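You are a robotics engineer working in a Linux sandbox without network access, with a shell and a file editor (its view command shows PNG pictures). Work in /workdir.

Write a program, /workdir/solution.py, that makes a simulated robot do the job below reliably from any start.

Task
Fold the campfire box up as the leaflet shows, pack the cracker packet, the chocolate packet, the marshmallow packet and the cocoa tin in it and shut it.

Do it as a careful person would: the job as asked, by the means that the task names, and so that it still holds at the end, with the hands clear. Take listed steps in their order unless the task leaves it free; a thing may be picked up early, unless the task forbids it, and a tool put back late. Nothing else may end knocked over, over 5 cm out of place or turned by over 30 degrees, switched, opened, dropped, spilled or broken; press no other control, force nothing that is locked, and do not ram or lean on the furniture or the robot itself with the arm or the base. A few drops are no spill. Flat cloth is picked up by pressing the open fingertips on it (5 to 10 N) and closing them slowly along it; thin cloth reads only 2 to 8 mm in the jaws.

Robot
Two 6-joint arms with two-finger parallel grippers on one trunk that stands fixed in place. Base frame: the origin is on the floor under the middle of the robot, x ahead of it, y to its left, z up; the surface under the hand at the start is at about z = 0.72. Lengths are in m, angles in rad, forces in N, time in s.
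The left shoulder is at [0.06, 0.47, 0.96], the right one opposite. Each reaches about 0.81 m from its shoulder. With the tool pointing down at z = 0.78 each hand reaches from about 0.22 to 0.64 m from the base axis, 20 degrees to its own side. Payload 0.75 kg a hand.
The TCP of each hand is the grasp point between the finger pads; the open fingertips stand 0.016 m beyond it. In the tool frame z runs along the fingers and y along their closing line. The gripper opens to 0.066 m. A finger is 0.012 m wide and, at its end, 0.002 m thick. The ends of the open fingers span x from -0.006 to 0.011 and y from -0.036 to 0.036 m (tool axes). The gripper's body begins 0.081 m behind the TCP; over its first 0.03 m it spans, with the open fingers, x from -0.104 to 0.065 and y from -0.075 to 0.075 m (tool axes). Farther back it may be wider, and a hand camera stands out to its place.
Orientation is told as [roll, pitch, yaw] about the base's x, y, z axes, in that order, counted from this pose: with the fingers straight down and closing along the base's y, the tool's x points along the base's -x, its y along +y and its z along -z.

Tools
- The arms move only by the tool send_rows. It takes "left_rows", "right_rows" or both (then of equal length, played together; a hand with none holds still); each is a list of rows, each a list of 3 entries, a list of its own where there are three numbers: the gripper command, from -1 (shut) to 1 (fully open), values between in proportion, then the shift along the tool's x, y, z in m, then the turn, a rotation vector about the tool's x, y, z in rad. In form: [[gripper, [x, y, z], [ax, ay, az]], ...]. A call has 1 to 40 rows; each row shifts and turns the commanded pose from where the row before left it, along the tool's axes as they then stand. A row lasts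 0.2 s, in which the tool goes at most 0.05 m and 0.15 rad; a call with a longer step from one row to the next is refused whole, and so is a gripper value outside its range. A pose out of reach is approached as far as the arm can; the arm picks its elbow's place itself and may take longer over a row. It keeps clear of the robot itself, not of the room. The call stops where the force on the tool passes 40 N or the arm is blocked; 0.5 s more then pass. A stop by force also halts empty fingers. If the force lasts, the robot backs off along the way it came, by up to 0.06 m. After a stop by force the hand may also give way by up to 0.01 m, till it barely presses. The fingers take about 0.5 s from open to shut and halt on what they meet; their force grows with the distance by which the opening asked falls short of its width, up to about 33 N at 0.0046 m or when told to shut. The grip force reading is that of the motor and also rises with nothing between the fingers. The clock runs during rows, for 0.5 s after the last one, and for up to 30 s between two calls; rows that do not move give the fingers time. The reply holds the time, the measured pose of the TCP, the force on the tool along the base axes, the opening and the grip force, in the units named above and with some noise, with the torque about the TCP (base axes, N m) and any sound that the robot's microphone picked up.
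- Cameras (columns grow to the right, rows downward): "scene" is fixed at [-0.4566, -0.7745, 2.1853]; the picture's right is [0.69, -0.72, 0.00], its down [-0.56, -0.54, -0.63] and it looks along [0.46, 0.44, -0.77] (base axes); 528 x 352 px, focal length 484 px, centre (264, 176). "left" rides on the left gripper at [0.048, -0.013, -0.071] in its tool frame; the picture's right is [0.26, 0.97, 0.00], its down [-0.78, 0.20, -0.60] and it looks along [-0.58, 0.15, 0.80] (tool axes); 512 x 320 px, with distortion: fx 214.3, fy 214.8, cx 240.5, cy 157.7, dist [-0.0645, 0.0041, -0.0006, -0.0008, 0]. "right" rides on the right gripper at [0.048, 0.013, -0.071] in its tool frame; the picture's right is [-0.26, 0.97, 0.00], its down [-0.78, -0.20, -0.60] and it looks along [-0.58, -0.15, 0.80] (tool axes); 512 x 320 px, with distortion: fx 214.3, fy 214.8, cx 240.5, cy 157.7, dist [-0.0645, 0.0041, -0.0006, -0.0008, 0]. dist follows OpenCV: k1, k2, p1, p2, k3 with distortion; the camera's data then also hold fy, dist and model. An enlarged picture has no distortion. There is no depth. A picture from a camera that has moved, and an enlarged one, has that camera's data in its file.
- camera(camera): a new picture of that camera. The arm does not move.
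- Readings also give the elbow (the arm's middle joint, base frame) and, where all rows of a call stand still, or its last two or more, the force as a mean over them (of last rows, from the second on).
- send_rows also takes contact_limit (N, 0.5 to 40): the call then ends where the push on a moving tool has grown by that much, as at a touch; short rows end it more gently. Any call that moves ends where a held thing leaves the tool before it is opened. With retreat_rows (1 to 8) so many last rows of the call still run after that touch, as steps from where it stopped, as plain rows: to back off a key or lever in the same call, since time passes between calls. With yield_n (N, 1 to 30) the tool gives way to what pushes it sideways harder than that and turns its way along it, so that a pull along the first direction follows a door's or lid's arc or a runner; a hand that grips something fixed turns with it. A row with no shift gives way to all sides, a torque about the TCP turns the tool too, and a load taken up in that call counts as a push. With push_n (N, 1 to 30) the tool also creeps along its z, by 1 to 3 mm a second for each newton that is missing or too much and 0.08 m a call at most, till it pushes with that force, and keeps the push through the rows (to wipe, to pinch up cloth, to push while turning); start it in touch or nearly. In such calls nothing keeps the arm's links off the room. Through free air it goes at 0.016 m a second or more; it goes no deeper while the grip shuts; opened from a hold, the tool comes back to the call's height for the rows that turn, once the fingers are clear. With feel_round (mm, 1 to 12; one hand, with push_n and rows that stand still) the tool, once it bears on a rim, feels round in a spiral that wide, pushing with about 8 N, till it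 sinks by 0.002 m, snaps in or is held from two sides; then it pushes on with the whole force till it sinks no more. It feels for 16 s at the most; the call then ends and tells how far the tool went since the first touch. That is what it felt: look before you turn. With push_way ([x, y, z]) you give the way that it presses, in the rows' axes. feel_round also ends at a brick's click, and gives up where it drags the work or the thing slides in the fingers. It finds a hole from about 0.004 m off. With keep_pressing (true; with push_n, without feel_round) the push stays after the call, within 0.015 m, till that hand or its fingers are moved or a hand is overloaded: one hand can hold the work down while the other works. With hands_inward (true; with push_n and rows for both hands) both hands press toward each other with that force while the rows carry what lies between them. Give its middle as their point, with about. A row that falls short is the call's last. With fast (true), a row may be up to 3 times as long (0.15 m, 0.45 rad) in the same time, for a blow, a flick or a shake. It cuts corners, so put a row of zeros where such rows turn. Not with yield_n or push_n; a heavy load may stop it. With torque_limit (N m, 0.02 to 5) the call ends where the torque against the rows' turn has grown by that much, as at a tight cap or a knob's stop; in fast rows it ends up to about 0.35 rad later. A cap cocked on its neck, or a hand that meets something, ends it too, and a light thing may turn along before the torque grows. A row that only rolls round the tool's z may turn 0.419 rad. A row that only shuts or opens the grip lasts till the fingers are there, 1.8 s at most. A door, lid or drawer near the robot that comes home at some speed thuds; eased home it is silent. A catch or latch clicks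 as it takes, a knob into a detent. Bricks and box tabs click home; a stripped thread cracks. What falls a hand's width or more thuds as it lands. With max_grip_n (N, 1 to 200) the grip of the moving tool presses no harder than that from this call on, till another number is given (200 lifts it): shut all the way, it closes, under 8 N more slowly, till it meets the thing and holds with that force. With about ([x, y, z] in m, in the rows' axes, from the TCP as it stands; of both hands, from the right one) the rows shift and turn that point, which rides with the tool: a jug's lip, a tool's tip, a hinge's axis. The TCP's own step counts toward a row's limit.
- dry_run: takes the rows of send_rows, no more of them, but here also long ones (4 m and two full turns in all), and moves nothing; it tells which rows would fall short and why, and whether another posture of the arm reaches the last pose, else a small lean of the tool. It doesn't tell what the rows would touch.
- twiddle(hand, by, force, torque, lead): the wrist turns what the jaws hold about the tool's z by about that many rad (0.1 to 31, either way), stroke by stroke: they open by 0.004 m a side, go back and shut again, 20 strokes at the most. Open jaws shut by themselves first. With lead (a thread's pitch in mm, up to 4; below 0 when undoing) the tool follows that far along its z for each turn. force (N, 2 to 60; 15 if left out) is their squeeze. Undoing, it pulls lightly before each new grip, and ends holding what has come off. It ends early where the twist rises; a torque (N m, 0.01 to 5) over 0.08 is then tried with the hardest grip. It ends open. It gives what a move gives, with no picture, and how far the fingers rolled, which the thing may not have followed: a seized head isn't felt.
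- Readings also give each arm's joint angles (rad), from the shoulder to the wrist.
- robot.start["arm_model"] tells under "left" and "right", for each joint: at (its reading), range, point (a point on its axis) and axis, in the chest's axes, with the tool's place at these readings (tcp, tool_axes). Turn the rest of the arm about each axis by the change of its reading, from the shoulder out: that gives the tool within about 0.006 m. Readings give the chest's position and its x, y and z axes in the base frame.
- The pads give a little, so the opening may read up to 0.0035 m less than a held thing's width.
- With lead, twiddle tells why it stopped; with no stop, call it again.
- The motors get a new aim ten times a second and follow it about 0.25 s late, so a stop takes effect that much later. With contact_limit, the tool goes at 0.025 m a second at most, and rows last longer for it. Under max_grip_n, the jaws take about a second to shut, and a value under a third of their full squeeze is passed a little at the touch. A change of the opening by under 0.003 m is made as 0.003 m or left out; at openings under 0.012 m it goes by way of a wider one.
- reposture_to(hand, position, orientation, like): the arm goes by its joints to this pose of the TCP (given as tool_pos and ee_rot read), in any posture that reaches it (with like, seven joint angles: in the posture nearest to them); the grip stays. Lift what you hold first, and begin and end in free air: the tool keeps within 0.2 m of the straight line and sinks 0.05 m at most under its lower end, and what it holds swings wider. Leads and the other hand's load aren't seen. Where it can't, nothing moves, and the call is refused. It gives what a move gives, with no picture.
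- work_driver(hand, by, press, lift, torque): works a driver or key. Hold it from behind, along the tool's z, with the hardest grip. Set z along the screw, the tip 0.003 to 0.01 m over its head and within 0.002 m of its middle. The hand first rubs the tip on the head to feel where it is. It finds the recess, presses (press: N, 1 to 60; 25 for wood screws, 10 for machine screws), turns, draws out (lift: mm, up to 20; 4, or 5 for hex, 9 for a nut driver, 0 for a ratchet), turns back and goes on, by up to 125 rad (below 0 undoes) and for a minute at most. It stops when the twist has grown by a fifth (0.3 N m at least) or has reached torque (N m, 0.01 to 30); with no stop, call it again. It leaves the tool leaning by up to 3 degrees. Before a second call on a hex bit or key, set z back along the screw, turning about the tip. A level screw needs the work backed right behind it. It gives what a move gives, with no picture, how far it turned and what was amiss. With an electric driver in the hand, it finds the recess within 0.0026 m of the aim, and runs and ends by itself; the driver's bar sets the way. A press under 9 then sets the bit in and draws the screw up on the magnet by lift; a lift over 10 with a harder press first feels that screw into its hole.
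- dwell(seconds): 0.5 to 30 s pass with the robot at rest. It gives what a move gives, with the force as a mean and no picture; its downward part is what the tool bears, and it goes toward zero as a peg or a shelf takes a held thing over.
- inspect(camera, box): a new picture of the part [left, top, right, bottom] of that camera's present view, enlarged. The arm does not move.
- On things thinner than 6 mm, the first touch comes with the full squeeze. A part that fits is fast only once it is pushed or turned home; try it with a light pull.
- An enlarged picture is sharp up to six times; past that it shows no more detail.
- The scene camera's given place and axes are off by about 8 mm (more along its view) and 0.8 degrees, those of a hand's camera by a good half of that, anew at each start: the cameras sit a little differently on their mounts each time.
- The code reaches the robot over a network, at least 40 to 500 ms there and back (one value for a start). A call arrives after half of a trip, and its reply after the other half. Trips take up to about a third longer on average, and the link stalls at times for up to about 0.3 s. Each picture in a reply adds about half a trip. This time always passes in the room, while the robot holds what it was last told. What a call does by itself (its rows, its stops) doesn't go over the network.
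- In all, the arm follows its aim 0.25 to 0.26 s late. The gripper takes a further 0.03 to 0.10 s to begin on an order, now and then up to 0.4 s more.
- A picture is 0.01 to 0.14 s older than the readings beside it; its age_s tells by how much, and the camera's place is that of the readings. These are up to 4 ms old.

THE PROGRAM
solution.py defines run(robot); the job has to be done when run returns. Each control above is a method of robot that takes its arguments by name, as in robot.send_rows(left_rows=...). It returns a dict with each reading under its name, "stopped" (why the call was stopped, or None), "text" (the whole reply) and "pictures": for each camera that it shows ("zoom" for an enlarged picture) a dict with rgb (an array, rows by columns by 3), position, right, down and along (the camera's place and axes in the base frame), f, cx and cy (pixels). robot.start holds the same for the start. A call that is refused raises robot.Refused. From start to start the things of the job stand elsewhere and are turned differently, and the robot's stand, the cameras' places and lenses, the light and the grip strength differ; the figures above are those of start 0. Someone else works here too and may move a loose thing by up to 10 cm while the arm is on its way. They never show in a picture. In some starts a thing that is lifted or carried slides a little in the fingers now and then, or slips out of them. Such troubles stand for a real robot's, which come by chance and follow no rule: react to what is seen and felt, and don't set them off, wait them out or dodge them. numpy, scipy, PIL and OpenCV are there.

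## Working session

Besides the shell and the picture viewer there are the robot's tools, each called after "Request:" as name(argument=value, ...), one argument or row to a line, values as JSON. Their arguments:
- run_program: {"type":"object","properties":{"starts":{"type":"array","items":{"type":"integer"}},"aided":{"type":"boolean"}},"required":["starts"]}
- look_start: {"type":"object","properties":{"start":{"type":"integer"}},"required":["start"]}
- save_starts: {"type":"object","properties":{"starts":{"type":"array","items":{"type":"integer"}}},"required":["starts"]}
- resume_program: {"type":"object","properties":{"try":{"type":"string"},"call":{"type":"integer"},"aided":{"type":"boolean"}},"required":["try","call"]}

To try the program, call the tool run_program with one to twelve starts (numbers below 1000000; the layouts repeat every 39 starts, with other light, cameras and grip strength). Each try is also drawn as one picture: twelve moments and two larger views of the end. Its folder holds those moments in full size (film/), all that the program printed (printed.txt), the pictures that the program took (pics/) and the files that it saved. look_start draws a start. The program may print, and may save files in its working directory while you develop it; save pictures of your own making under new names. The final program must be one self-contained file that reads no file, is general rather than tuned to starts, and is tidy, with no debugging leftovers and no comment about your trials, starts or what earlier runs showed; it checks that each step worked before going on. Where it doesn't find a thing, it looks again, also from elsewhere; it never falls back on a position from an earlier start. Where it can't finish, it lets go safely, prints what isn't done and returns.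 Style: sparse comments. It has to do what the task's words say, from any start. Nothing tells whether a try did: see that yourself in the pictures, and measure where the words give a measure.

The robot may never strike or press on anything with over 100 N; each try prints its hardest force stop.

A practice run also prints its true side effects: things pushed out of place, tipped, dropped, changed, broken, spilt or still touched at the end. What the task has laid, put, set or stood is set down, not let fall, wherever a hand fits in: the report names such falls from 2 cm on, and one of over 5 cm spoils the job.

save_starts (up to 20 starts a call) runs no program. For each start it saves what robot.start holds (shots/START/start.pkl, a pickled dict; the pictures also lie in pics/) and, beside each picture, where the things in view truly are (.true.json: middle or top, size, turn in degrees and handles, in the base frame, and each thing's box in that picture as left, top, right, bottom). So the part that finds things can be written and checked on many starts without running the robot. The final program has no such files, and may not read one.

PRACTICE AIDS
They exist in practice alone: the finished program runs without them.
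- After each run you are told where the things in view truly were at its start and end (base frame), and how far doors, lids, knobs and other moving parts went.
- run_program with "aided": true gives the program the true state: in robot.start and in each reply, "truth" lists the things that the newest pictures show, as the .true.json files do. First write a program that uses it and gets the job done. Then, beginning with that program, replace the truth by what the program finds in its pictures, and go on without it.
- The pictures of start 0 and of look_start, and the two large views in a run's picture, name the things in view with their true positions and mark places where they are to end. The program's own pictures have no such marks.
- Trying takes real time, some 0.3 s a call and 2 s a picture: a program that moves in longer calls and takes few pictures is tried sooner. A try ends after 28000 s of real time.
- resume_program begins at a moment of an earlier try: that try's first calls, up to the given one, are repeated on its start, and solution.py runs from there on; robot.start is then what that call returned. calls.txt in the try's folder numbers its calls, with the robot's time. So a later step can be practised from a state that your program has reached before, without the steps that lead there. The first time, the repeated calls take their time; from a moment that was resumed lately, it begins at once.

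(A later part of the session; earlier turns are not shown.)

Request:
run_program(
  starts=[396,405,403,414,419,420,421,422,423,424,425,426],
  aided=true,
)

```text
start 396: the program ran to its end; ended at 2502 s after 1188 calls; force stops 0; side effects: none; picture: runs/096_start396/film.png
truly, at the start (base frame, m): campfire box middle [0.332, 0.004, 0.721], turned -21.0 degrees; cracker packet middle [0.589, -0.322, 0.734], turned -29.0 degrees; campfire box inside top [0.333, 0.006, 0.723], turned -21.0 degrees; chocolate packet middle [0.419, -0.282, 0.729], turned 28.0 degrees; marshmallow packet middle [0.315, 0.385, 0.734], turned -87.0 degrees; cocoa tin middle [0.625, 0.285, 0.734], turned -95.0 degrees; campfire box lid middle [0.41, 0.208, 0.721], turned to 0.0 degrees (shut 90.0, open 0.0); campfire box back wall middle [0.372, 0.108, 0.721], turned to -0.0 degrees (shut 90.0, open 0.0); campfire box left lid wing middle [0.312, 0.249, 0.721], turned to 0.0 degrees (shut 90.0, open 0.0); campfire box left back ear middle [0.263, 0.149, 0.721], turned to 0.0 degrees (shut 90.0, open 0.0); campfire box lid flap middle [0.447, 0.303, 0.721], turned to 0.0 degrees (shut 90.0, open 0.0); campfire box right lid wing middle [0.511, 0.173, 0.721], turned to 0.0 degrees (shut 90.0, open 0.0); campfire box right back ear middle [0.481, 0.066, 0.721], turned to 0.0 degrees (shut 90.0, open 0.0); campfire box right front ear middle [0.401, -0.143, 0.721], turned to -0.0 degrees (shut 90.0, open 0.0); campfire box wall top middle [0.282, -0.127, 0.721], turned to -0.0 degrees (shut 90.0, open 0.0); campfire box inner wall middle [0.272, -0.153, 0.721], turned to -0.0 degrees (shut 90.0, open 0.0)
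truly, at the end (base frame, m): campfire box middle [0.408, -0.024, 0.721], turned -1.0 degrees; cracker packet middle [0.382, 0.016, 0.737], turned 0.0 degrees; campfire box inside top [0.408, -0.023, 0.723], turned -1.0 degrees; chocolate packet middle [0.438, -0.05, 0.732], turned -1.0 degrees; cocoa tin middle [0.462, 0.011, 0.737], turned -135.0 degrees; campfire box left side middle [0.316, -0.023, 0.747], turned to 89.9 degrees (shut 90.0, open 0.0); campfire box left lid wing middle [0.322, -0.019, 0.75], turned to 93.7 degrees (shut 90.0, open 0.0); campfire box wall top middle [0.407, -0.108, 0.772], turned to 89.6 degrees (shut 90.0, open 0.0); campfire box front wall middle [0.407, -0.111, 0.747], turned to 89.4 degrees (shut 90.0, open 0.0); campfire box inner wall middle [0.407, -0.104, 0.747], turned to 89.6 degrees (shut 90.0, open 0.0); campfire box lid flap middle [0.407, -0.1, 0.748], turned to 86.2 degrees (shut 90.0, open 0.0); campfire box lid middle [0.408, -0.017, 0.77], turned to 93.6 degrees (shut 90.0, open 0.0)
truly, parts that move: campfire box lid turns from 90 (shut) to 0 (open) degrees: 0 at the start, -0.1 to 93.6 on the way, 93.6 at the end; campfire box back wall turns from 90 (shut) to 0 (open) degrees: -0 at the start, -0.4 to 90.5 on the way, 87.6 at the end; campfire box left lid wing turns from 90 (shut) to 0 (open) degrees: 0 at the start, 0 to 157.7 on the way, 93.7 at the end; campfire box left back ear turns from 90 (shut) to 0 (open) degrees: 0 at the start, -50.9 to 170.8 on the way, 89.4 at the end; campfire box lid flap turns from 90 (shut) to 0 (open) degrees: 0 at the start, 0 to 111.7 on the way, 86.2 at the end; campfire box right lid wing turns from 90 (shut) to 0 (open) degrees: 0 at the start, 0 to 156.9 on the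 way, 93.2 at the end; campfire box right back ear turns from 90 (shut) to 0 (open) degrees: 0 at the start, -27.9 to 172 on the way, 89.4 at the end; campfire box right front ear turns from 90 (shut) to 0 (open) degrees: -0 at the start, -27.8 to 172 on the way, 89.6 at the end

start 405: the program ran to its end; ended at 2317 s after 1044 calls; force stops 0; side effects: none; picture: runs/096_start405/film.png
truly, at the start (base frame, m): campfire box middle [0.458, -0.087, 0.721], turned 20.0 degrees; cracker packet middle [0.554, -0.34, 0.734], turned 70.0 degrees; campfire box inside top [0.458, -0.085, 0.723], turned 20.0 degrees; chocolate packet middle [0.341, -0.371, 0.729], turned -70.0 degrees; marshmallow packet middle [0.679, 0.362, 0.734], turned 122.0 degrees; cocoa tin middle [0.421, 0.321, 0.734], turned 165.0 degrees; campfire box lid middle [0.383, 0.118, 0.721], turned to 0.0 degrees (shut 90.0, open 0.0); campfire box lid flap middle [0.348, 0.214, 0.721], turned to 0.0 degrees (shut 90.0, open 0.0); campfire box right lid wing middle [0.482, 0.158, 0.721], turned to 0.0 degrees (shut 90.0, open 0.0); campfire box left lid wing middle [0.282, 0.085, 0.721], turned to 0.0 degrees (shut 90.0, open 0.0); campfire box back wall middle [0.42, 0.018, 0.721], turned to -0.0 degrees (shut 90.0, open 0.0); campfire box right back ear middle [0.529, 0.058, 0.721], turned to 0.0 degrees (shut 90.0, open 0.0); campfire box left side middle [0.348, -0.127, 0.721], turned to 0.0 degrees (shut 90.0, open 0.0); campfire box left back ear middle [0.311, -0.022, 0.721], turned to 0.0 degrees (shut 90.0, open 0.0); campfire box left front ear middle [0.387, -0.232, 0.721], turned to -0.0 degrees (shut 90.0, open 0.0); campfire box front wall middle [0.496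, -0.192, 0.721], turned to -0.0 degrees (shut 90.0, open 0.0)
truly, at the end (base frame, m): campfire box middle [0.404, -0.016, 0.721], turned -1.0 degrees; cracker packet middle [0.382, 0.02, 0.737], turned 179.0 degrees; campfire box inside top [0.404, -0.015, 0.723], turned -1.0 degrees; chocolate packet middle [0.436, -0.042, 0.732], turned -1.0 degrees; cocoa tin middle [0.459, 0.016, 0.737], turned 104.0 degrees; campfire box left side middle [0.312, -0.015, 0.747], turned to 89.3 degrees (shut 90.0, open 0.0); campfire box left lid wing middle [0.318, -0.011, 0.752], turned to 93.3 degrees (shut 90.0, open 0.0); campfire box wall top middle [0.402, -0.1, 0.772], turned to 89.8 degrees (shut 90.0, open 0.0); campfire box front wall middle [0.402, -0.103, 0.747], turned to 89.4 degrees (shut 90.0, open 0.0); campfire box lid flap middle [0.403, -0.091, 0.75], turned to 86.9 degrees (shut 90.0, open 0.0); campfire box inner wall middle [0.403, -0.096, 0.747], turned to 89.4 degrees (shut 90.0, open 0.0); campfire box lid middle [0.404, -0.009, 0.771], turned to 92.8 degrees (shut 90.0, open 0.0); campfire box left back ear middle [0.342, 0.068, 0.747], turned to 89.4 degrees (shut 90.0, open 0.0)
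truly, parts that move: campfire box lid turns from 90 (shut) to 0 (open) degrees: 0 at the start, -1.4 to 92.8 on the way, 92.8 at the end; campfire box lid flap turns from 90 (shut) to 0 (open) degrees: 0 at the start, 0 to 115.2 on the way, 86.9 at the end; campfire box right lid wing turns from 90 (shut) to 0 (open) degrees: 0 at the start, 0 to 159.1 on the way, 94.9 at the end; campfire box left lid wing turns from 90 (shut) to 0 (open) degrees: 0 at the start, 0 to 156.5 on the way, 93.3 at the end; campfire box back wall turns from 90 (shut) to 0 (open) degrees: -0 at the start, -0.7 to 90.6 on the way, 87.5 at the end; campfire box right back ear turns from 90 (shut) to 0 (open) degrees: 0 at the start, -18.5 to 172 on the way, 89.4 at the end; campfire box left side turns from 90 (shut) to 0 (open) degrees: 0 at the start, 0 to 152.9 on the way, 89.3 at the end; campfire box left back ear turns from 90 (shut) to 0 (open) degrees: 0 at the start, -47.5 to 166 on the way, 89.4 at the end

start 403: the program ran to its end; ended at 3022 s after 1361 calls; force stops 1, the hardest at 40 N; side effects: none; picture: runs/096_start403/film.png
truly, at the start (base frame, m): campfire box middle [0.466, 0.004, 0.721], turned -3.0 degrees; cracker packet middle [0.642, -0.325, 0.734], turned 53.0 degrees; campfire box inside top [0.466, 0.006, 0.723], turned -3.0 degrees; chocolate packet middle [0.383, -0.305, 0.729], turned -78.0 degrees; marshmallow packet middle [0.656, 0.338, 0.734], turned -101.0 degrees; cocoa tin middle [0.354, 0.445, 0.734], turned -46.0 degrees; campfire box left lid wing middle [0.372, 0.231, 0.721], turned to 0.0 degrees (shut 90.0, open 0.0); campfire box left front ear middle [0.344, -0.102, 0.721], turned to -0.0 degrees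 (shut 90.0, open 0.0); campfire box left back ear middle [0.356, 0.122, 0.721], turned to 0.0 degrees (shut 90.0, open 0.0); campfire box lid middle [0.478, 0.222, 0.721], turned to 0.0 degrees (shut 90.0, open 0.0); campfire box back wall middle [0.472, 0.116, 0.721], turned to -0.0 degrees (shut 90.0, open 0.0); campfire box inner wall middle [0.457, -0.164, 0.721], turned to -0.0 degrees (shut 90.0, open 0.0); campfire box wall top middle [0.459, -0.136, 0.721], turned to -0.0 degrees (shut 90.0, open 0.0); campfire box front wall middle [0.46, -0.107, 0.721], turned to -0.0 degrees (shut 90.0, open 0.0); campfire box left side middle [0.35, 0.011, 0.721], turned to 0.0 degrees (shut 90.0, open 0.0); campfire box lid flap middle [0.484, 0.324, 0.721], turned to 0.0 degrees (shut 90.0, open 0.0)
truly, at the end (base frame, m): campfire box middle [0.397, -0.012, 0.722], turned 0.0 degrees; cracker packet middle [0.642, -0.325, 0.734], turned 53.0 degrees; campfire box inside top [0.397, -0.011, 0.723], turned 0.0 degrees; chocolate packet middle [0.419, -0.444, 0.729], turned 0.0 degrees; marshmallow packet middle [0.656, 0.338, 0.734], turned -101.0 degrees; cocoa tin middle [0.354, 0.445, 0.734], turned -46.0 degrees; campfire box left lid wing middle [0.311, 0.209, 0.741], turned to 92.3 degrees (shut 90.0, open 0.0); campfire box left back ear middle [0.333, 0.074, 0.747], turned to 83.6 degrees (shut 90.0, open 0.0); campfire box left side middle [0.305, -0.012, 0.747], turned to 89.7 degrees (shut 90.0, open 0.0); campfire box lid middle [0.397, 0.206, 0.721], turned to -0.0 degrees (shut 90.0, open 0.0); campfire box lid flap middle [0.397, 0.299, 0.738], turned to 53.6 degrees (shut 90.0, open 0.0); long log middle [0.344, -0.94, 0.729], turned 0.0 degrees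; campfire box back wall middle [0.397, 0.099, 0.721], turned to -0.0 degrees (shut 90.0, open 0.0)
truly, parts that move: campfire box left lid wing turns from 90 (shut) to 0 (open) degrees: 0 at the start, 0 to 154.7 on the way, 92.3 at the end; campfire box left front ear turns from 90 (shut) to 0 (open) degrees: -0 at the start, -60.3 to 159 on the way, 89.6 at the end; campfire box left back ear turns from 90 (shut) to 0 (open) degrees: 0 at the start, -60.7 to 161.5 on the way, 83.6 at the end; campfire box lid turns from 90 (shut) to 0 (open) degrees: 0 at the start, -0.1 to 0.2 on the way, -0 at the end; campfire box back wall turns from 90 (shut) to 0 (open) degrees: -0 at the start, -0.6 to 11.1 on the way, -0 at the end; campfire box inner wall turns from 90 (shut) to 0 (open) degrees: -0 at the start, -0.4 to 109.9 on the way, 89.4 at the end; campfire box wall top turns from 90 (shut) to 0 (open) degrees: -0 at the start, -0.1 to 98.3 on the way, 89.8 at the end; campfire box front wall turns from 90 (shut) to 0 (open) degrees: -0 at the start, -0 to 90.7 on the way, 89.4 at the end

start 414: the program ran to its end; ended at 2255 s after 1195 calls; force stops 1, the hardest at 40 N; side effects: none; picture: runs/096_start414/film.png
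truly, at the start (base frame, m): campfire box middle [0.46, -0.153, 0.721], turned 11.0 degrees; cracker packet middle [0.534, -0.449, 0.734], turned 62.0 degrees; campfire box inside top [0.46, -0.151, 0.723], turned 11.0 degrees; chocolate packet middle [0.405, -0.446, 0.729], turned 59.0 degrees; marshmallow packet middle [0.545, 0.243, 0.734], turned 174.0 degrees; cocoa tin middle [0.404, 0.264, 0.734], turned 13.0 degrees; campfire box inner wall middle [0.491, -0.318, 0.721], turned to -0.0 degrees (shut 90.0, open 0.0); campfire box wall top middle [0.486, -0.291, 0.721], turned to -0.0 degrees (shut 90.0, open 0.0); campfire box front wall middle [0.481, -0.263, 0.721], turned to -0.0 degrees (shut 90.0, open 0.0); campfire box left front ear middle [0.366, -0.285, 0.721], turned to -0.0 degrees (shut 90.0, open 0.0); campfire box right front ear middle [0.595, -0.242, 0.721], turned to -0.0 degrees (shut 90.0, open 0.0); campfire box left lid wing middle [0.314, 0.045, 0.721], turned to 0.0 degrees (shut 90.0, open 0.0); campfire box lid middle [0.42, 0.062, 0.721], turned to 0.0 degrees (shut 90.0, open 0.0); campfire box lid flap middle [0.401, 0.162, 0.721], turned to 0.0 degrees (shut 90.0, open 0.0); campfire box left side middle [0.345, -0.174, 0.721], turned to 0.0 degrees (shut 90.0, open 0.0); campfire box left back ear middle [0.325, -0.065, 0.721], turned to 0.0 degrees (shut 90.0, open 0.0)
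truly, at the end (base frame, m): campfire box middle [0.404, -0.025, 0.721], turned -2.0 degrees; cracker packet middle [0.382, 0.013, 0.737], turned 177.0 degrees; campfire box inside top [0.404, -0.023, 0.723], turned -2.0 degrees; chocolate packet middle [0.432, -0.053, 0.732], turned -3.0 degrees; cocoa tin middle [0.464, 0.007, 0.737], turned -20.0 degrees; campfire box left side middle [0.312, -0.021, 0.747], turned to 90.1 degrees (shut 90.0, open 0.0); campfire box left lid wing middle [0.318, -0.017, 0.751], turned to 92.0 degrees (shut 90.0, open 0.0); campfire box wall top middle [0.4, -0.108, 0.772], turned to 90.3 degrees (shut 90.0, open 0.0); campfire box front wall middle [0.4, -0.111, 0.747], turned to 89.4 degrees (shut 90.0, open 0.0); scrap tray middle [0.44, 0.89, 0.731], turned 0.0 degrees; campfire box inner wall middle [0.4, -0.104, 0.747], turned to 88.9 degrees (shut 90.0, open 0.0); campfire box lid flap middle [0.401, -0.1, 0.748], turned to 86.4 degrees (shut 90.0, open 0.0); campfire box lid middle [0.404, -0.018, 0.77], turned to 93.3 degrees (shut 90.0, open 0.0)
truly, parts that move: campfire box inner wall turns from 90 (shut) to 0 (open) degrees: -0 at the start, -0.4 to 110.2 on the way, 88.9 at the end; campfire box wall top turns from 90 (shut) to 0 (open) degrees: -0 at the start, -0 to 98 on the way, 90.3 at the end; campfire box front wall turns from 90 (shut) to 0 (open) degrees: -0 at the start, -0 to 91.1 on the way, 89.4 at the end; campfire box left front ear turns from 90 (shut) to 0 (open) degrees: -0 at the start, -57.8 to 163.6 on the way, 89.6 at the end; campfire box right front ear turns from 90 (shut) to 0 (open) degrees: -0 at the start, -15.2 to 172 on the way, 89.6 at the end; campfire box left lid wing turns from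 90 (shut) to 0 (open) degrees: 0 at the start, 0 to 156.2 on the way, 92 at the end; campfire box lid turns from 90 (shut) to 0 (open) degrees: 0 at the start, -1.2 to 93.3 on the way, 93.3 at the end; campfire box lid flap turns from 90 (shut) to 0 (open) degrees: 0 at the start, 0 to 109.7 on the way, 86.4 at the end

start 419: the program ran to its end; ended at 2132 s after 1057 calls; force stops 0; side effects: none; picture: runs/096_start419/film.png
truly, at the start (base frame, m): campfire box middle [0.349, -0.07, 0.721], turned 4.0 degrees; cracker packet middle [0.568, -0.438, 0.734], turned 55.0 degrees; campfire box inside top [0.349, -0.069, 0.723], turned 4.0 degrees; chocolate packet middle [0.428, -0.421, 0.729], turned -138.0 degrees; marshmallow packet middle [0.535, 0.354, 0.734], turned -93.0 degrees; cocoa tin middle [0.452, 0.369, 0.734], turned 167.0 degrees; campfire box right lid wing middle [0.44, 0.158, 0.721], turned to 0.0 degrees (shut 90.0, open 0.0); campfire box right back ear middle [0.458, 0.048, 0.721], turned to 0.0 degrees (shut 90.0, open 0.0); campfire box front wall middle [0.357, -0.182, 0.721], turned to -0.0 degrees (shut 90.0, open 0.0); campfire box back wall middle [0.341, 0.041, 0.721], turned to -0.0 degrees (shut 90.0, open 0.0); campfire box wall top middle [0.359, -0.21, 0.721], turned to -0.0 degrees (shut 90.0, open 0.0); campfire box lid middle [0.334, 0.147, 0.721], turned to 0.0 degrees (shut 90.0, open 0.0); campfire box inner wall middle [0.361, -0.238, 0.721], turned to -0.0 degrees (shut 90.0, open 0.0); campfire box right front ear middle [0.473, -0.175, 0.721], turned to -0.0 degrees (shut 90.0, open 0.0); campfire box left front ear middle [0.24, -0.191, 0.721], turned to -0.0 degrees (shut 90.0,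 open 0.0); campfire box right side middle [0.465, -0.063, 0.721], turned to 0.0 degrees (shut 90.0, open 0.0)
truly, at the end (base frame, m): campfire box middle [0.402, -0.01, 0.721], turned 0.0 degrees; cracker packet middle [0.376, 0.028, 0.737], turned 1.0 degrees; campfire box inside top [0.402, -0.008, 0.723], turned 0.0 degrees; chocolate packet middle [0.433, -0.037, 0.732], turned 180.0 degrees; cocoa tin middle [0.457, 0.026, 0.737], turned 168.0 degrees; campfire box left side middle [0.31, -0.009, 0.747], turned to 89.7 degrees (shut 90.0, open 0.0); campfire box left lid wing middle [0.316, -0.005, 0.752], turned to 93.9 degrees (shut 90.0, open 0.0); campfire box wall top middle [0.401, -0.093, 0.772], turned to 90.0 degrees (shut 90.0, open 0.0); campfire box front wall middle [0.401, -0.096, 0.747], turned to 89.4 degrees (shut 90.0, open 0.0); campfire box lid flap middle [0.401, -0.085, 0.75], turned to 87.0 degrees (shut 90.0, open 0.0); campfire box inner wall middle [0.401, -0.089, 0.747], turned to 89.2 degrees (shut 90.0, open 0.0); campfire box lid middle [0.402, -0.002, 0.771], turned to 92.7 degrees (shut 90.0, open 0.0); scrap tray middle [0.39, 0.94, 0.731], turned 0.0 degrees; campfire box left back ear middle [0.339, 0.074, 0.747], turned to 89.4 degrees (shut 90.0, open 0.0)
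truly, parts that move: campfire box right lid wing turns from 90 (shut) to 0 (open) degrees: 0 at the start, 0 to 155.8 on the way, 92.7 at the end; campfire box right back ear turns from 90 (shut) to 0 (open) degrees: 0 at the start, -13.9 to 164.5 on the way, 89.4 at the end; campfire box front wall turns from 90 (shut) to 0 (open) degrees: -0 at the start, -0.1 to 91.9 on the way, 89.4 at the end; campfire box back wall turns from 90 (shut) to 0 (open) degrees: -0 at the start, -0.2 to 90.5 on the way, 87.5 at the end; campfire box wall top turns from 90 (shut) to 0 (open) degrees: -0 at the start, -0 to 98.3 on the way, 90 at the end; campfire box lid turns from 90 (shut) to 0 (open) degrees: 0 at the start, -1.3 to 92.7 on the way, 92.7 at the end; campfire box inner wall turns from 90 (shut) to 0 (open) degrees: -0 at the start, -0.3 to 109.1 on the way, 89.2 at the end; campfire box right front ear turns from 90 (shut) to 0 (open) degrees: -0 at the start, -13.6 to 172 on the way, 89.6 at the end

start 420: the program ran to its end; ended at 2350 s after 1184 calls; force stops 0; side effects: none; picture: runs/096_start420/film.png
truly, at the start (base frame, m): campfire box middle [0.411, -0.002, 0.721], turned -18.0 degrees; cracker packet middle [0.57, -0.334, 0.734], turned 85.0 degrees; campfire box inside top [0.412, -0.001, 0.723], turned -18.0 degrees; chocolate packet middle [0.46, -0.254, 0.729], turned -14.0 degrees; marshmallow packet middle [0.614, 0.424, 0.734], turned 104.0 degrees; cocoa tin middle [0.505, 0.407, 0.734], turned 106.0 degrees; campfire box left lid wing middle [0.378, 0.241, 0.721], turned to 0.0 degrees (shut 90.0, open 0.0); campfire box lid middle [0.478, 0.205, 0.721], turned to 0.0 degrees (shut 90.0, open 0.0); campfire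 box lid flap middle [0.51, 0.303, 0.721], turned to 0.0 degrees (shut 90.0, open 0.0); campfire box inner wall middle [0.36, -0.162, 0.721], turned to -0.0 degrees (shut 90.0, open 0.0); campfire box wall top middle [0.368, -0.136, 0.721], turned to -0.0 degrees (shut 90.0, open 0.0); campfire box front wall middle [0.377, -0.109, 0.721], turned to -0.0 degrees (shut 90.0, open 0.0); campfire box left back ear middle [0.334, 0.139, 0.721], turned to 0.0 degrees (shut 90.0, open 0.0); campfire box back wall middle [0.446, 0.104, 0.721], turned to -0.0 degrees (shut 90.0, open 0.0); campfire box left front ear middle [0.266, -0.074, 0.721], turned to -0.0 degrees (shut 90.0, open 0.0); campfire box right lid wing middle [0.581, 0.176, 0.721], turned to 0.0 degrees (shut 90.0, open 0.0)
truly, at the end (base frame, m): campfire box middle [0.409, -0.026, 0.721], turned 0.0 degrees; cracker packet middle [0.386, 0.008, 0.737], turned 1.0 degrees; campfire box inside top [0.409, -0.025, 0.723], turned 0.0 degrees; chocolate packet middle [0.441, -0.054, 0.732], turned 0.0 degrees; cocoa tin middle [0.467, 0.009, 0.737], turned 77.0 degrees; campfire box left side middle [0.317, -0.026, 0.747], turned to 89.9 degrees (shut 90.0, open 0.0); campfire box left lid wing middle [0.323, -0.021, 0.75], turned to 93.0 degrees (shut 90.0, open 0.0); campfire box wall top middle [0.408, -0.11, 0.771], turned to 90.7 degrees (shut 90.0, open 0.0); campfire box front wall middle [0.408, -0.113, 0.747], turned to 89.4 degrees (shut 90.0, open 0.0); campfire box inner wall middle [0.408, -0.106, 0.747], turned to 88.5 degrees (shut 90.0, open 0.0); campfire box lid flap middle [0.408, -0.101, 0.747], turned to 86.0 degrees (shut 90.0, open 0.0); campfire box lid middle [0.409, -0.019, 0.77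], turned to 93.8 degrees (shut 90.0, open 0.0)
truly, parts that move: campfire box left lid wing turns from 90 (shut) to 0 (open) degrees: 0 at the start, 0 to 156.7 on the way, 93 at the end; campfire box lid turns from 90 (shut) to 0 (open) degrees: 0 at the start, -0.3 to 93.8 on the way, 93.8 at the end; campfire box lid flap turns from 90 (shut) to 0 (open) degrees: 0 at the start, 0 to 110.4 on the way, 86 at the end; campfire box inner wall turns from 90 (shut) to 0 (open) degrees: -0 at the start, -0.2 to 109.5 on the way, 88.5 at the end; campfire box wall top turns from 90 (shut) to 0 (open) degrees: -0 at the start, -0 to 97.4 on the way, 90.7 at the end; campfire box front wall turns from 90 (shut) to 0 (open) degrees: -0 at the start, -0.1 to 91.4 on the way, 89.4 at the end; campfire box left back ear turns from 90 (shut) to 0 (open) degrees: 0 at the start, -55.3 to 165.9 on the way, 89.4 at the end; campfire box back wall turns from 90 (shut) to 0 (open) degrees: -0 at the start, -1.1 to 90.5 on the way, 87.6 at the end

start 421: the program ran to its end; ended at 2286 s after 1155 calls; force stops 1, the hardest at 48 N; side effects: none; picture: runs/096_start421/film.png
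truly, at the start (base frame, m): campfire box middle [0.438, -0.042, 0.721], turned -2.0 degrees; cracker packet middle [0.518, -0.384, 0.734], turned 53.0 degrees; campfire box inside top [0.438, -0.041, 0.723], turned -2.0 degrees; chocolate packet middle [0.635, -0.235, 0.729], turned -137.0 degrees; marshmallow packet middle [0.554, 0.365, 0.734], turned 39.0 degrees; cocoa tin middle [0.39, 0.437, 0.734], turned 151.0 degrees; campfire box left lid wing middle [0.341, 0.183, 0.721], turned to 0.0 degrees (shut 90.0, open 0.0); campfire box lid middle [0.447, 0.176, 0.721], turned to 0.0 degrees (shut 90.0, open 0.0); campfire box back wall middle [0.443, 0.069, 0.721], turned to -0.0 degrees (shut 90.0, open 0.0); campfire box left front ear middle [0.317, -0.15, 0.721], turned to -0.0 degrees (shut 90.0, open 0.0); campfire box left back ear middle [0.326, 0.074, 0.721], turned to 0.0 degrees (shut 90.0, open 0.0); campfire box left side middle [0.321, -0.037, 0.721], turned to 0.0 degrees (shut 90.0, open 0.0); campfire box front wall middle [0.433, -0.154, 0.721], turned to -0.0 degrees (shut 90.0, open 0.0); campfire box lid flap middle [0.452, 0.277, 0.721], turned to 0.0 degrees (shut 90.0, open 0.0); campfire box wall top middle [0.432, -0.183, 0.721], turned to -0.0 degrees (shut 90.0, open 0.0); campfire box right lid wing middle [0.554, 0.174, 0.721], turned to 0.0 degrees (shut 90.0, open 0.0)
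truly, at the end (base frame, m): campfire box middle [0.399, -0.018, 0.721], turned 1.0 degrees; cracker packet middle [0.374, 0.019, 0.737], turned 3.0 degrees; campfire box inside top [0.399, -0.016, 0.723], turned 1.0 degrees; chocolate packet middle [0.428, -0.045, 0.732], turned -179.0 degrees; cocoa tin middle [0.453, 0.016, 0.737], turned 93.0 degrees; long log middle [0.344, -0.89, 0.729], turned 0.0 degrees; long log middle [0.344, -0.941, 0.729], turned 0.0 degrees; short log middle [0.525, -0.89, 0.729], turned 0.0 degrees
truly, parts that move: campfire box left lid wing turns from 90 (shut) to 0 (open) degrees: 0 at the start, 0 to 156.5 on the way, 93.1 at the end; campfire box lid turns from 90 (shut) to 0 (open) degrees: 0 at the start, -0.1 to 93 on the way, 93 at the end; campfire box back wall turns from 90 (shut) to 0 (open) degrees: -0 at the start, -0.9 to 90.5 on the way, 87.5 at the end; campfire box left front ear turns from 90 (shut) to 0 (open) degrees: -0 at the start, -36.5 to 164.6 on the way, 89.6 at the end; campfire box left back ear turns from 90 (shut) to 0 (open) degrees: 0 at the start, -37 to 164.3 on the way, 89.4 at the end; campfire box left side turns from 90 (shut) to 0 (open) degrees: 0 at the start, 0 to 150.2 on the way, 89.5 at the end; campfire box front wall turns from 90 (shut) to 0 (open) degrees: -0 at the start, -0 to 90.7 on the way, 89.4 at the end; campfire box lid flap turns from 90 (shut) to 0 (open) degrees: 0 at the start, 0 to 111.8 on the way, 86.7 at the end

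start 422: the program ran to its end; ended at 333 s after 132 calls; force stops 0; side effects: none; picture: runs/096_start422/film.png
truly, at the start (base frame, m): campfire box middle [0.399, -0.117, 0.721], turned 19.0 degrees; cracker packet middle [0.446, -0.522, 0.734], turned 142.0 degrees; campfire box inside top [0.398, -0.116, 0.723], turned 19.0 degrees; chocolate packet middle [0.325, -0.388, 0.729], turned -27.0 degrees; marshmallow packet middle [0.597, 0.213, 0.734], turned 1.0 degrees; cocoa tin middle [0.369, 0.43, 0.734], turned 36.0 degrees; campfire box lid middle [0.33, 0.09, 0.721], turned to 0.0 degrees (shut 90.0, open 0.0); campfire box left front ear middle [0.324, -0.261, 0.721], turned to -0.0 degrees (shut 90.0, open 0.0); campfire box front wall middle [0.435, -0.223, 0.721], turned to -0.0 degrees (shut 90.0, open 0.0); campfire box left side middle [0.288, -0.154, 0.721], turned to 0.0 degrees (shut 90.0, open 0.0); campfire box wall top middle [0.444, -0.25, 0.721], turned to -0.0 degrees (shut 90.0, open 0.0); campfire box right lid wing middle [0.43, 0.127, 0.721], turned to 0.0 degrees (shut 90.0, open 0.0); campfire box back wall middle [0.364, -0.011, 0.721], turned to -0.0 degrees (shut 90.0, open 0.0); campfire box inner wall middle [0.452, -0.277, 0.721], turned to -0.0 degrees (shut 90.0, open 0.0); campfire box lid flap middle [0.297, 0.186, 0.721], turned to 0.0 degrees (shut 90.0, open 0.0); campfire box left lid wing middle [0.228, 0.059, 0.721], turned to 0.0 degrees (shut 90.0, open 0.0)
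truly, at the end (base frame, m): campfire box middle [0.399, -0.117, 0.721], turned 19.0 degrees; cracker packet middle [0.446, -0.522, 0.734], turned 142.0 degrees; campfire box inside top [0.398, -0.116, 0.723], turned 19.0 degrees; chocolate packet middle [0.325, -0.388, 0.729], turned -27.0 degrees; marshmallow packet middle [0.597, 0.213, 0.734], turned 1.0 degrees; cocoa tin middle [0.369, 0.43, 0.734], turned 36.0 degrees; campfire box left side middle [0.288, -0.154, 0.721], turned to 0.0 degrees (shut 90.0, open 0.0); campfire box left back ear middle [0.253, -0.049, 0.721], turned to 0.0 degrees (shut 90.0, open 0.0); campfire box left front ear middle [0.324, -0.261, 0.721], turned to -0.0 degrees (shut 90.0, open 0.0); campfire box left lid wing middle [0.228, 0.059, 0.721], turned to 0.0 degrees (shut 90.0, open 0.0); scrap tray middle [0.34, 0.94, 0.731], turned 0.0 degrees; campfire box back wall middle [0.364, -0.011, 0.721], turned to -0.0 degrees (shut 90.0, open 0.0); campfire box front wall middle [0.435, -0.223, 0.721], turned to -0.0 degrees (shut 90.0, open 0.0); campfire box lid flap middle [0.297, 0.186, 0.721], turned to 0.0 degrees (shut 90.0, open 0.0)
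truly, parts that move: campfire box lid turns from 90 (shut) to 0 (open) degrees: 0 at the start, 0 to 0 on the way, 0 at the end; campfire box left front ear turns from 90 (shut) to 0 (open) degrees: -0 at the start, -0 to -0 on the way, -0 at the end; campfire box front wall turns from 90 (shut) to 0 (open) degrees: -0 at the start, -0 to -0 on the way, -0 at the end; campfire box left side turns from 90 (shut) to 0 (open) degrees: 0 at the start, 0 to 0 on the way, 0 at the end; campfire box wall top turns from 90 (shut) to 0 (open) degrees: -0 at the start, -0 to -0 on the way, -0 at the end; campfire box right lid wing turns from 90 (shut) to 0 (open) degrees: 0 at the start, 0 to 0 on the way, 0 at the end; campfire box back wall turns from 90 (shut) to 0 (open) degrees: -0 at the start, -0 to -0 on the way, -0 at the end; campfire box inner wall turns from 90 (shut) to 0 (open) degrees: -0 at the start, -0 to -0 on the way, -0 at the end

start 423: the program ran to its end; ended at 2370 s after 1260 calls; force stops 0; side effects: none; picture: runs/096_start423/film.png
truly, at the start (base frame, m): campfire box middle [0.43, -0.004, 0.721], turned 16.0 degrees; cracker packet middle [0.408, -0.323, 0.734], turned 132.0 degrees; campfire box inside top [0.429, -0.003, 0.723], turned 16.0 degrees; chocolate packet middle [0.609, -0.375, 0.729], turned 95.0 degrees; marshmallow packet middle [0.688, 0.311, 0.734], turned -101.0 degrees; cocoa tin middle [0.445, 0.444, 0.734], turned -163.0 degrees; campfire box lid middle [0.368, 0.205, 0.721], turned to 0.0 degrees (shut 90.0, open 0.0); campfire box back wall middle [0.398, 0.103, 0.721], turned to -0.0 degrees (shut 90.0, open 0.0); campfire box right lid wing middle [0.469, 0.238, 0.721], turned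 to 0.0 degrees (shut 90.0, open 0.0); campfire box left lid wing middle [0.265, 0.178, 0.721], turned to 0.0 degrees (shut 90.0, open 0.0); campfire box lid flap middle [0.339, 0.303, 0.721], turned to 0.0 degrees (shut 90.0, open 0.0); campfire box right back ear middle [0.51, 0.135, 0.721], turned to 0.0 degrees (shut 90.0, open 0.0); campfire box left back ear middle [0.287, 0.069, 0.721], turned to 0.0 degrees (shut 90.0, open 0.0); campfire box left front ear middle [0.35, -0.145, 0.721], turned to -0.0 degrees (shut 90.0, open 0.0); campfire box inner wall middle [0.477, -0.166, 0.721], turned to -0.0 degrees (shut 90.0, open 0.0); campfire box wall top middle [0.469, -0.139, 0.721], turned to -0.0 degrees (shut 90.0, open 0.0)
truly, at the end (base frame, m): campfire box middle [0.408, -0.021, 0.721], turned 1.0 degrees; cracker packet middle [0.385, 0.017, 0.737], turned 180.0 degrees; campfire box inside top [0.408, -0.019, 0.723], turned 1.0 degrees; chocolate packet middle [0.439, -0.047, 0.732], turned -179.0 degrees; cocoa tin middle [0.461, 0.014, 0.737], turned 168.0 degrees; campfire box left side middle [0.316, -0.022, 0.747], turned to 89.7 degrees (shut 90.0, open 0.0); campfire box left lid wing middle [0.322, -0.018, 0.751], turned to 92.6 degrees (shut 90.0, open 0.0); campfire box wall top middle [0.409, -0.104, 0.771], turned to 91.3 degrees (shut 90.0, open 0.0); campfire box front wall middle [0.409, -0.107, 0.747], turned to 89.4 degrees (shut 90.0, open 0.0); campfire box lid flap middle [0.409, -0.096, 0.749], turned to 86.6 degrees (shut 90.0, open 0.0); campfire box inner wall middle [0.409, -0.1, 0.747], turned to 87.9 degrees (shut 90.0, open 0.0); campfire box lid middle [0.408, -0.014, 0.771], turned to 93.1 degrees (shut 90.0, open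 0.0); campfire box left back ear middle [0.344, 0.062, 0.747], turned to 89.4 degrees (shut 90.0, open 0.0)
truly, parts that move: campfire box lid turns from 90 (shut) to 0 (open) degrees: 0 at the start, -0.5 to 93.1 on the way, 93.1 at the end; campfire box back wall turns from 90 (shut) to 0 (open) degrees: -0 at the start, -0.8 to 90.5 on the way, 87.5 at the end; campfire box right lid wing turns from 90 (shut) to 0 (open) degrees: 0 at the start, 0 to 160.7 on the way, 95.7 at the end; campfire box left lid wing turns from 90 (shut) to 0 (open) degrees: 0 at the start, 0 to 156.4 on the way, 92.6 at the end; campfire box lid flap turns from 90 (shut) to 0 (open) degrees: 0 at the start, 0 to 109.1 on the way, 86.6 at the end; campfire box right back ear turns from 90 (shut) to 0 (open) degrees: 0 at the start, -37.5 to 172 on the way, 89.4 at the end; campfire box left back ear turns from 90 (shut) to 0 (open) degrees: 0 at the start, -27.8 to 168.6 on the way, 89.4 at the end; campfire box left front ear turns from 90 (shut) to 0 (open) degrees: -0 at the start, -27.8 to 161.9 on the way, 89.6 at the end

start 424: the program ran to its end; ended at 2097 s after 1015 calls; force stops 0; side effects: none; picture: runs/096_start424/film.png
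truly, at the start (base frame, m): campfire box middle [0.413, -0.063, 0.721], turned 23.0 degrees; cracker packet middle [0.433, -0.498, 0.734], turned 74.0 degrees; campfire box inside top [0.413, -0.061, 0.723], turned 23.0 degrees; chocolate packet middle [0.333, -0.497, 0.729], turned -67.0 degrees; marshmallow packet middle [0.556, 0.334, 0.734], turned -10.0 degrees; cocoa tin middle [0.551, 0.209, 0.734], turned -90.0 degrees; campfire box lid middle [0.33, 0.139, 0.721], turned to 0.0 degrees (shut 90.0, open 0.0); campfire box back wall middle [0.37, 0.04, 0.721], turned to -0.0 degrees (shut 90.0, open 0.0); campfire box left lid wing middle [0.23, 0.101, 0.721], turned to 0.0 degrees (shut 90.0, open 0.0); campfire box right lid wing middle [0.427, 0.182, 0.721], turned to 0.0 degrees (shut 90.0, open 0.0); campfire box left back ear middle [0.263, -0.005, 0.721], turned to 0.0 degrees (shut 90.0, open 0.0); campfire box left front ear middle [0.349, -0.212, 0.721], turned to -0.0 degrees (shut 90.0, open 0.0); campfire box lid flap middle [0.291, 0.233, 0.721], turned to 0.0 degrees (shut 90.0, open 0.0); campfire box right back ear middle [0.478, 0.084, 0.721], turned to 0.0 degrees (shut 90.0, open 0.0); campfire box inner wall middle [0.478, -0.218, 0.721], turned to -0.0 degrees (shut 90.0, open 0.0); campfire box wall top middle [0.467, -0.192, 0.721], turned to -0.0 degrees (shut 90.0, open 0.0)
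truly, at the end (base frame, m): campfire box middle [0.393, -0.019, 0.721], turned 0.0 degrees; cracker packet middle [0.368, 0.017, 0.737], turned 0.0 degrees; campfire box inside top [0.393, -0.017, 0.723], turned 0.0 degrees; chocolate packet middle [0.424, -0.046, 0.732], turned 0.0 degrees; cocoa tin middle [0.448, 0.015, 0.737], turned -150.0 degrees
truly, parts that move: campfire box lid turns from 90 (shut) to 0 (open) degrees: 0 at the start, 0 to 93.1 on the way, 93.1 at the end; campfire box back wall turns from 90 (shut) to 0 (open) degrees: -0 at the start, -0.8 to 90.5 on the way, 87.5 at the end; campfire box left lid wing turns from 90 (shut) to 0 (open) degrees: 0 at the start, 0 to 158.6 on the way, 94.2 at the end; campfire box right lid wing turns from 90 (shut) to 0 (open) degrees: 0 at the start, 0 to 157.6 on the way, 93.8 at the end; campfire box left back ear turns from 90 (shut) to 0 (open) degrees: 0 at the start, -65.6 to 168 on the way, 89.5 at the end; campfire box left front ear turns from 90 (shut) to 0 (open) degrees: -0 at the start, -65.3 to 157.4 on the way, 89.6 at the end; campfire box lid flap turns from 90 (shut) to 0 (open) degrees: 0 at the start, 0 to 112 on the way, 86.6 at the end; campfire box right back ear turns from 90 (shut) to 0 (open) degrees: 0 at the start, -39.7 to 172 on the way, 89.5 at the end

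start 425: the program ran to its end; ended at 2392 s after 1199 calls; force stops 0; side effects: none; picture: runs/096_start425/film.png
truly, at the start (base frame, m): campfire box middle [0.467, 0.011, 0.721], turned 4.0 degrees; cracker packet middle [0.518, -0.394, 0.734], turned 92.0 degrees; campfire box inside top [0.467, 0.013, 0.723], turned 4.0 degrees; chocolate packet middle [0.622, -0.237, 0.729], turned 32.0 degrees; marshmallow packet middle [0.333, 0.385, 0.734], turned 123.0 degrees; cocoa tin middle [0.485, 0.43, 0.734], turned 48.0 degrees; campfire box left front ear middle [0.358, -0.109, 0.721], turned to -0.0 degrees (shut 90.0, open 0.0); campfire box lid middle [0.453, 0.229, 0.721], turned to 0.0 degrees (shut 90.0, open 0.0); campfire box left side middle [0.35, 0.003, 0.721], turned to 0.0 degrees (shut 90.0, open 0.0); campfire box left lid wing middle [0.346, 0.225, 0.721], turned to 0.0 degrees (shut 90.0, open 0.0); campfire box wall top middle [0.476, -0.129, 0.721], turned to -0.0 degrees (shut 90.0, open 0.0); campfire box front wall middle [0.474, -0.101, 0.721], turned to -0.0 degrees (shut 90.0, open 0.0); campfire box inner wall middle [0.478, -0.157, 0.721], turned to -0.0 degrees (shut 90.0, open 0.0); campfire box lid flap middle [0.446, 0.33, 0.721], turned to 0.0 degrees (shut 90.0, open 0.0); campfire box back wall middle [0.46, 0.122, 0.721], turned to -0.0 degrees (shut 90.0, open 0.0); campfire box right lid wing middle [0.559, 0.239, 0.721], turned to 0.0 degrees (shut 90.0, open 0.0)
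truly, at the end (base frame, m): campfire box middle [0.392, -0.014, 0.721], turned 0.0 degrees; cracker packet middle [0.367, 0.019, 0.737], turned 0.0 degrees; campfire box inside top [0.392, -0.012, 0.723], turned 0.0 degrees; chocolate packet middle [0.424, -0.042, 0.732], turned 0.0 degrees; cocoa tin middle [0.445, 0.023, 0.737], turned 13.0 degrees; short log middle [0.525, -0.89, 0.729], turned 0.0 degrees
truly, parts that move: campfire box left front ear turns from 90 (shut) to 0 (open) degrees: -0 at the start, -30.7 to 164.6 on the way, 89.6 at the end; campfire box lid turns from 90 (shut) to 0 (open) degrees: 0 at the start, -0.7 to 93 on the way, 93 at the end; campfire box left side turns from 90 (shut) to 0 (open) degrees: 0 at the start, 0 to 148.8 on the way, 89.6 at the end; campfire box left lid wing turns from 90 (shut) to 0 (open) degrees: 0 at the start, 0 to 150.3 on the way, 89.2 at the end; campfire box wall top turns from 90 (shut) to 0 (open) degrees: -0 at the start, -0.1 to 98.1 on the way, 89.5 at the end; campfire box front wall turns from 90 (shut) to 0 (open) degrees: -0 at the start, -0.1 to 91.4 on the way, 89.4 at the end; campfire box inner wall turns from 90 (shut) to 0 (open) degrees: -0 at the start, -0.4 to 109.5 on the way, 89.7 at the end; campfire box lid flap turns from 90 (shut) to 0 (open) degrees: 0 at the start, 0 to 113 on the way, 86.7 at the end

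start 426: the program ran to its end; ended at 1877 s after 1007 calls; force stops 0; side effects: none; picture: runs/096_start426/film.png
truly, at the start (base frame, m): campfire box middle [0.373, -0.09, 0.721], turned 4.0 degrees; cracker packet middle [0.551, -0.37, 0.734], turned -30.0 degrees; campfire box inside top [0.373, -0.088, 0.723], turned 4.0 degrees; chocolate packet middle [0.331, -0.38, 0.729], turned 70.0 degrees; marshmallow packet middle [0.598, 0.32, 0.734], turned -124.0 degrees; cocoa tin middle [0.284, 0.406, 0.734], turned 44.0 degrees; campfire box front wall middle [0.38, -0.202, 0.721], turned to -0.0 degrees (shut 90.0, open 0.0); campfire box lid middle [0.36, 0.128, 0.721], turned to 0.0 degrees (shut 90.0, open 0.0); campfire box wall top middle [0.382, -0.23, 0.721], turned to -0.0 degrees (shut 90.0, open 0.0); campfire box inner wall middle [0.384, -0.258, 0.721], turned to -0.0 degrees (shut 90.0, open 0.0); campfire box right lid wing middle [0.466, 0.138, 0.721], turned to 0.0 degrees (shut 90.0, open 0.0); campfire box lid flap middle [0.353, 0.229, 0.721], turned to 0.0 degrees (shut 90.0, open 0.0); campfire box left front ear middle [0.264, -0.21, 0.721], turned to -0.0 degrees (shut 90.0, open 0.0); campfire box back wall middle [0.366, 0.021, 0.721], turned to -0.0 degrees (shut 90.0, open 0.0); campfire box left lid wing middle [0.253, 0.124, 0.721], turned to 0.0 degrees (shut 90.0, open 0.0); campfire box right front ear middle [0.497, -0.195, 0.721], turned to -0.0 degrees (shut 90.0, open 0.0)
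truly, at the end (base frame, m): campfire box middle [0.395, -0.013, 0.721], turned -1.0 degrees; cracker packet middle [0.368, 0.022, 0.737], turned -1.0 degrees; campfire box inside top [0.395, -0.011, 0.723], turned -1.0 degrees; chocolate packet middle [0.423, -0.039, 0.732], turned 178.0 degrees; cocoa tin middle [0.451, 0.019, 0.737], turned -17.0 degrees; campfire box left side middle [0.303, -0.011, 0.747], turned to 89.7 degrees (shut 90.0, open 0.0); campfire box left lid wing middle [0.309, -0.007, 0.751], turned to 93.6 degrees (shut 90.0, open 0.0); campfire box wall top middle [0.393, -0.097, 0.772], turned to 89.1 degrees (shut 90.0, open 0.0); campfire box front wall middle [0.393, -0.1, 0.747], turned to 89.4 degrees (shut 90.0, open 0.0); campfire box lid flap middle [0.393, -0.088, 0.749], turned to 86.7 degrees (shut 90.0, open 0.0); campfire box inner wall middle [0.393, -0.093, 0.747], turned to 90.0 degrees (shut 90.0, open 0.0); campfire box lid middle [0.395, -0.006, 0.771], turned to 93.0 degrees (shut 90.0, open 0.0); scrap tray middle [0.39, 0.94, 0.731], turned 0.0 degrees; campfire box left back ear middle [0.333, 0.072, 0.747], turned to 89.4 degrees (shut 90.0, open 0.0)
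truly, parts that move: campfire box front wall turns from 90 (shut) to 0 (open) degrees: -0 at the start, -0.1 to 93.1 on the way, 89.4 at the end; campfire box lid turns from 90 (shut) to 0 (open) degrees: 0 at the start, -1.3 to 93 on the way, 93 at the end; campfire box wall top turns from 90 (shut) to 0 (open) degrees: -0 at the start, -0 to 97.8 on the way, 89.1 at the end; campfire box inner wall turns from 90 (shut) to 0 (open) degrees: -0 at the start, -0.3 to 109.4 on the way, 90 at the end; campfire box right lid wing turns from 90 (shut) to 0 (open) degrees: 0 at the start, 0 to 154.3 on the way, 91.8 at the end; campfire box lid flap turns from 90 (shut) to 0 (open) degrees: 0 at the start, 0 to 110.4 on the way, 86.7 at the end; campfire box left front ear turns from 90 (shut) to 0 (open) degrees: -0 at the start, -32.4 to 156.2 on the way, 89.6 at the end; campfire box back wall turns from 90 (shut) to 0 (open) degrees: -0 at the start, -1.1 to 90.5 on the way, 87.5 at the end
```

```bash
cd /workdir
dev/st 096 | cut -c1-700; grep -E "VIEW|NOTE" runs/096_start422/out.txt | cut -c1-130 | head -60
```

```text
096_start396: survey 37;make_room 110;raise_sides 416;tuck_ears 467;lock_front 590;crease_lid 959;fill 1110;shut 1188;
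096_start403: survey 37;make_room 55;raise_sides 345;tuck_ears 396;lock_front 561;trouble crease_lid Failed("cannot fold ('wing', 1)");trouble crease_lid Failed("cannot fold ('wing', 1)");trouble crease_lid Failed("cannot fold ('wing', 1)");trouble crease_lid Failed("cannot fold ('wing', 1)");GAVE UP crease_lid cannot fold ('wing', 1);
096_start405: survey 37;make_room 92;raise_sides 333;tuck_ears 385;lock_front 505;crease_lid 817;fill 966;shut 1044;
096_start414: survey 37;make_room 73;raise_sides 412;tuck_ears 464;lock_front 589;crease_lid 975;fill 1117;shut 1195;
096_start419: survey 37;make_room 75;raise_sides 384;tuck_ears 436;lock_front 563;crease_lid 824;fill 979;shut 1057;
096_start420: survey 37;make_room 73;raise_sides 441;tuck_ears 493;lock_front 627;crease_lid 907;fill 1106;shut 1184;
096_start421: survey 66;make_room 66;raise_sides 370;tuck_ears 421;lock_front 545;crease_lid 935;fill 1077;shut 1155;
096_start422: trouble survey Failed('the right camera does not make out the blank');trouble survey Failed('the right camera does not make out the blank');trouble survey Failed('the right camera does not make out the blank');trouble survey Failed('the right camera does not make out the blank');GAVE UP survey the right camera does not make out the blank;
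096_start423: survey 37;make_room 55;raise_sides 410;tuck_ears 461;lock_front 582;crease_lid 996;fill 1182;shut 1260;
096_start424: survey 37;make_room 73;raise_sides 321;tuck_ears 372;lock_front 499;crease_lid 814;fill 937;shut 1015;
096_start425: survey 39;make_room 97;raise_sides 396;tuck_ears 447;lock_front 594;crease_lid 979;fill 1121;shut 1199;
096_start426: survey 37;make_room 73;raise_sides 350;tuck_ears 402;lock_front 511;crease_lid 774;fill 929;shut 1007;
  VIEW 7 scene ok n256 0.98  |  b[-1 -1 0]
  VIEW 8 scene ok n260 0.99  |  b[-1 -1 0]
NOTE gain None 690 [1.   1.   1.07]
  VIEW 11 left ok n119 0.95  |  b[-1 -2 0]
NOTE gain left 427 [1.01 1.   1.06]
  VIEW 13 left ok n63 0.95  |  b[-1 0 0]
NOTE gain left 323 [1.   1.   1.07]
  VIEW 15 left ok n107 1.00  |  b[-1 1 0]
NOTE gain left 442 [1.   1.   1.07]
  VIEW 17 left ok n105 0.98  |  b[-1 1 0]
NOTE gain left 441 [1.   1.   1.07]
  VIEW 19 left ok n66 0.99  |  b[-2 1 0]
NOTE gain left 373 [1.   1.   1.07]
  VIEW 21 left BAD n21 0.31 marshmallow packet err[-597 -213 -1] |  b[-2 1 0]
  VIEW 21 left ok n52 0.96 cocoa tin err[2 4 -36] |  b[-1 1 0]
  VIEW 24 right BAD n0 0.00  |  b[-1 1 0]
  VIEW 26 right BAD n0 0.00  |  b[-1 1 0]
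  VIEW 28 right BAD n0 0.00  |  b[-1 1 0]
  VIEW 30 right BAD n0 0.00  |  b[-1 1 0]
  VIEW 32 right BAD n0 0.00  |  b[-1 1 0]
NOTE trouble survey Failed('the right camera does not make out the blank')
  VIEW 36 scene ok n260 0.98  |  b[-1 1 0]
  VIEW 39 scene ok n257 0.99  |  b[-1 1 0]
  VIEW 40 scene ok n261 0.99  |  b[-1 1 0]
NOTE gain None 685 [1.   1.   1.07]
  VIEW 43 left ok n116 0.93  |  b[-1 1 0]
NOTE gain left 425 [1.01 1.   1.06]
  VIEW 45 left ok n61 0.95  |  b[-1 1 0]
NOTE gain left 320 [1.   1.   1.07]
  VIEW 47 left ok n108 1.00  |  b[-1 1 0]
NOTE gain left 439 [1.   1.   1.07]
  VIEW 49 left ok n104 0.98  |  b[-1 1 0]
NOTE gain left 441 [1.   1.   1.07]
  VIEW 51 left ok n67 1.00  |  b[-1 1 0]
NOTE gain left 370 [1.   1.   1.07]
  VIEW 53 left BAD n15 0.24 marshmallow packet err[-597 -213 -1] |  b[-1 1 0]
  VIEW 56 right BAD n0 0.00  |  b[-1 1 0]
  VIEW 58 right BAD n5 0.11  |  b[-1 1 0]
  VIEW 60 right BAD n0 0.00  |  b[-1 1 0]
  VIEW 62 right BAD n0 0.00  |  b[-1 1 0]
  VIEW 64 right BAD n0 0.00  |  b[-1 1 0]
NOTE trouble survey Failed('the right camera does not make out the blank')
  VIEW 68 scene ok n262 0.99  |  b[-1 1 0]
  VIEW 71 scene ok n257 0.99  |  b[-1 0 0]
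  VIEW 72 scene ok n261 0.98  |  b[-1 1 0]
NOTE gain None 684 [1.   1.   1.07]
  VIEW 75 left ok n116 0.92  |  b[-1 1 0]
NOTE gain left 425 [1.01 1.   1.06]
  VIEW 77 left ok n62 0.95  |  b[-1 1 0]
NOTE gain left 317 [1.   1.   1.07]
  VIEW 79 left ok n108 1.00  |  b[-1 1 0]
NOTE gain left 444 [1.   1.   1.07]
  VIEW 81 left ok n103 0.97  |  b[-1 1 0]
NOTE gain left 440 [1.   1.   1.07]
  VIEW 83 left ok n66 0.99  |  b[-1 1 0]
NOTE gain left 372 [1.   1.   1.07]
  VIEW 85 left BAD n38 0.40 cracker packet err[-446 522 38] |  b[-1 1 0]
  VIEW 85 left BAD n18 0.28 marshmallow packet err[-597 -213 -1] |  b[-1 1 0]
  VIEW 88 right BAD n0 0.00  |  b[-1 1 0]
  VIEW 90 right BAD n10 0.24  |  b[-1 1 0]
```

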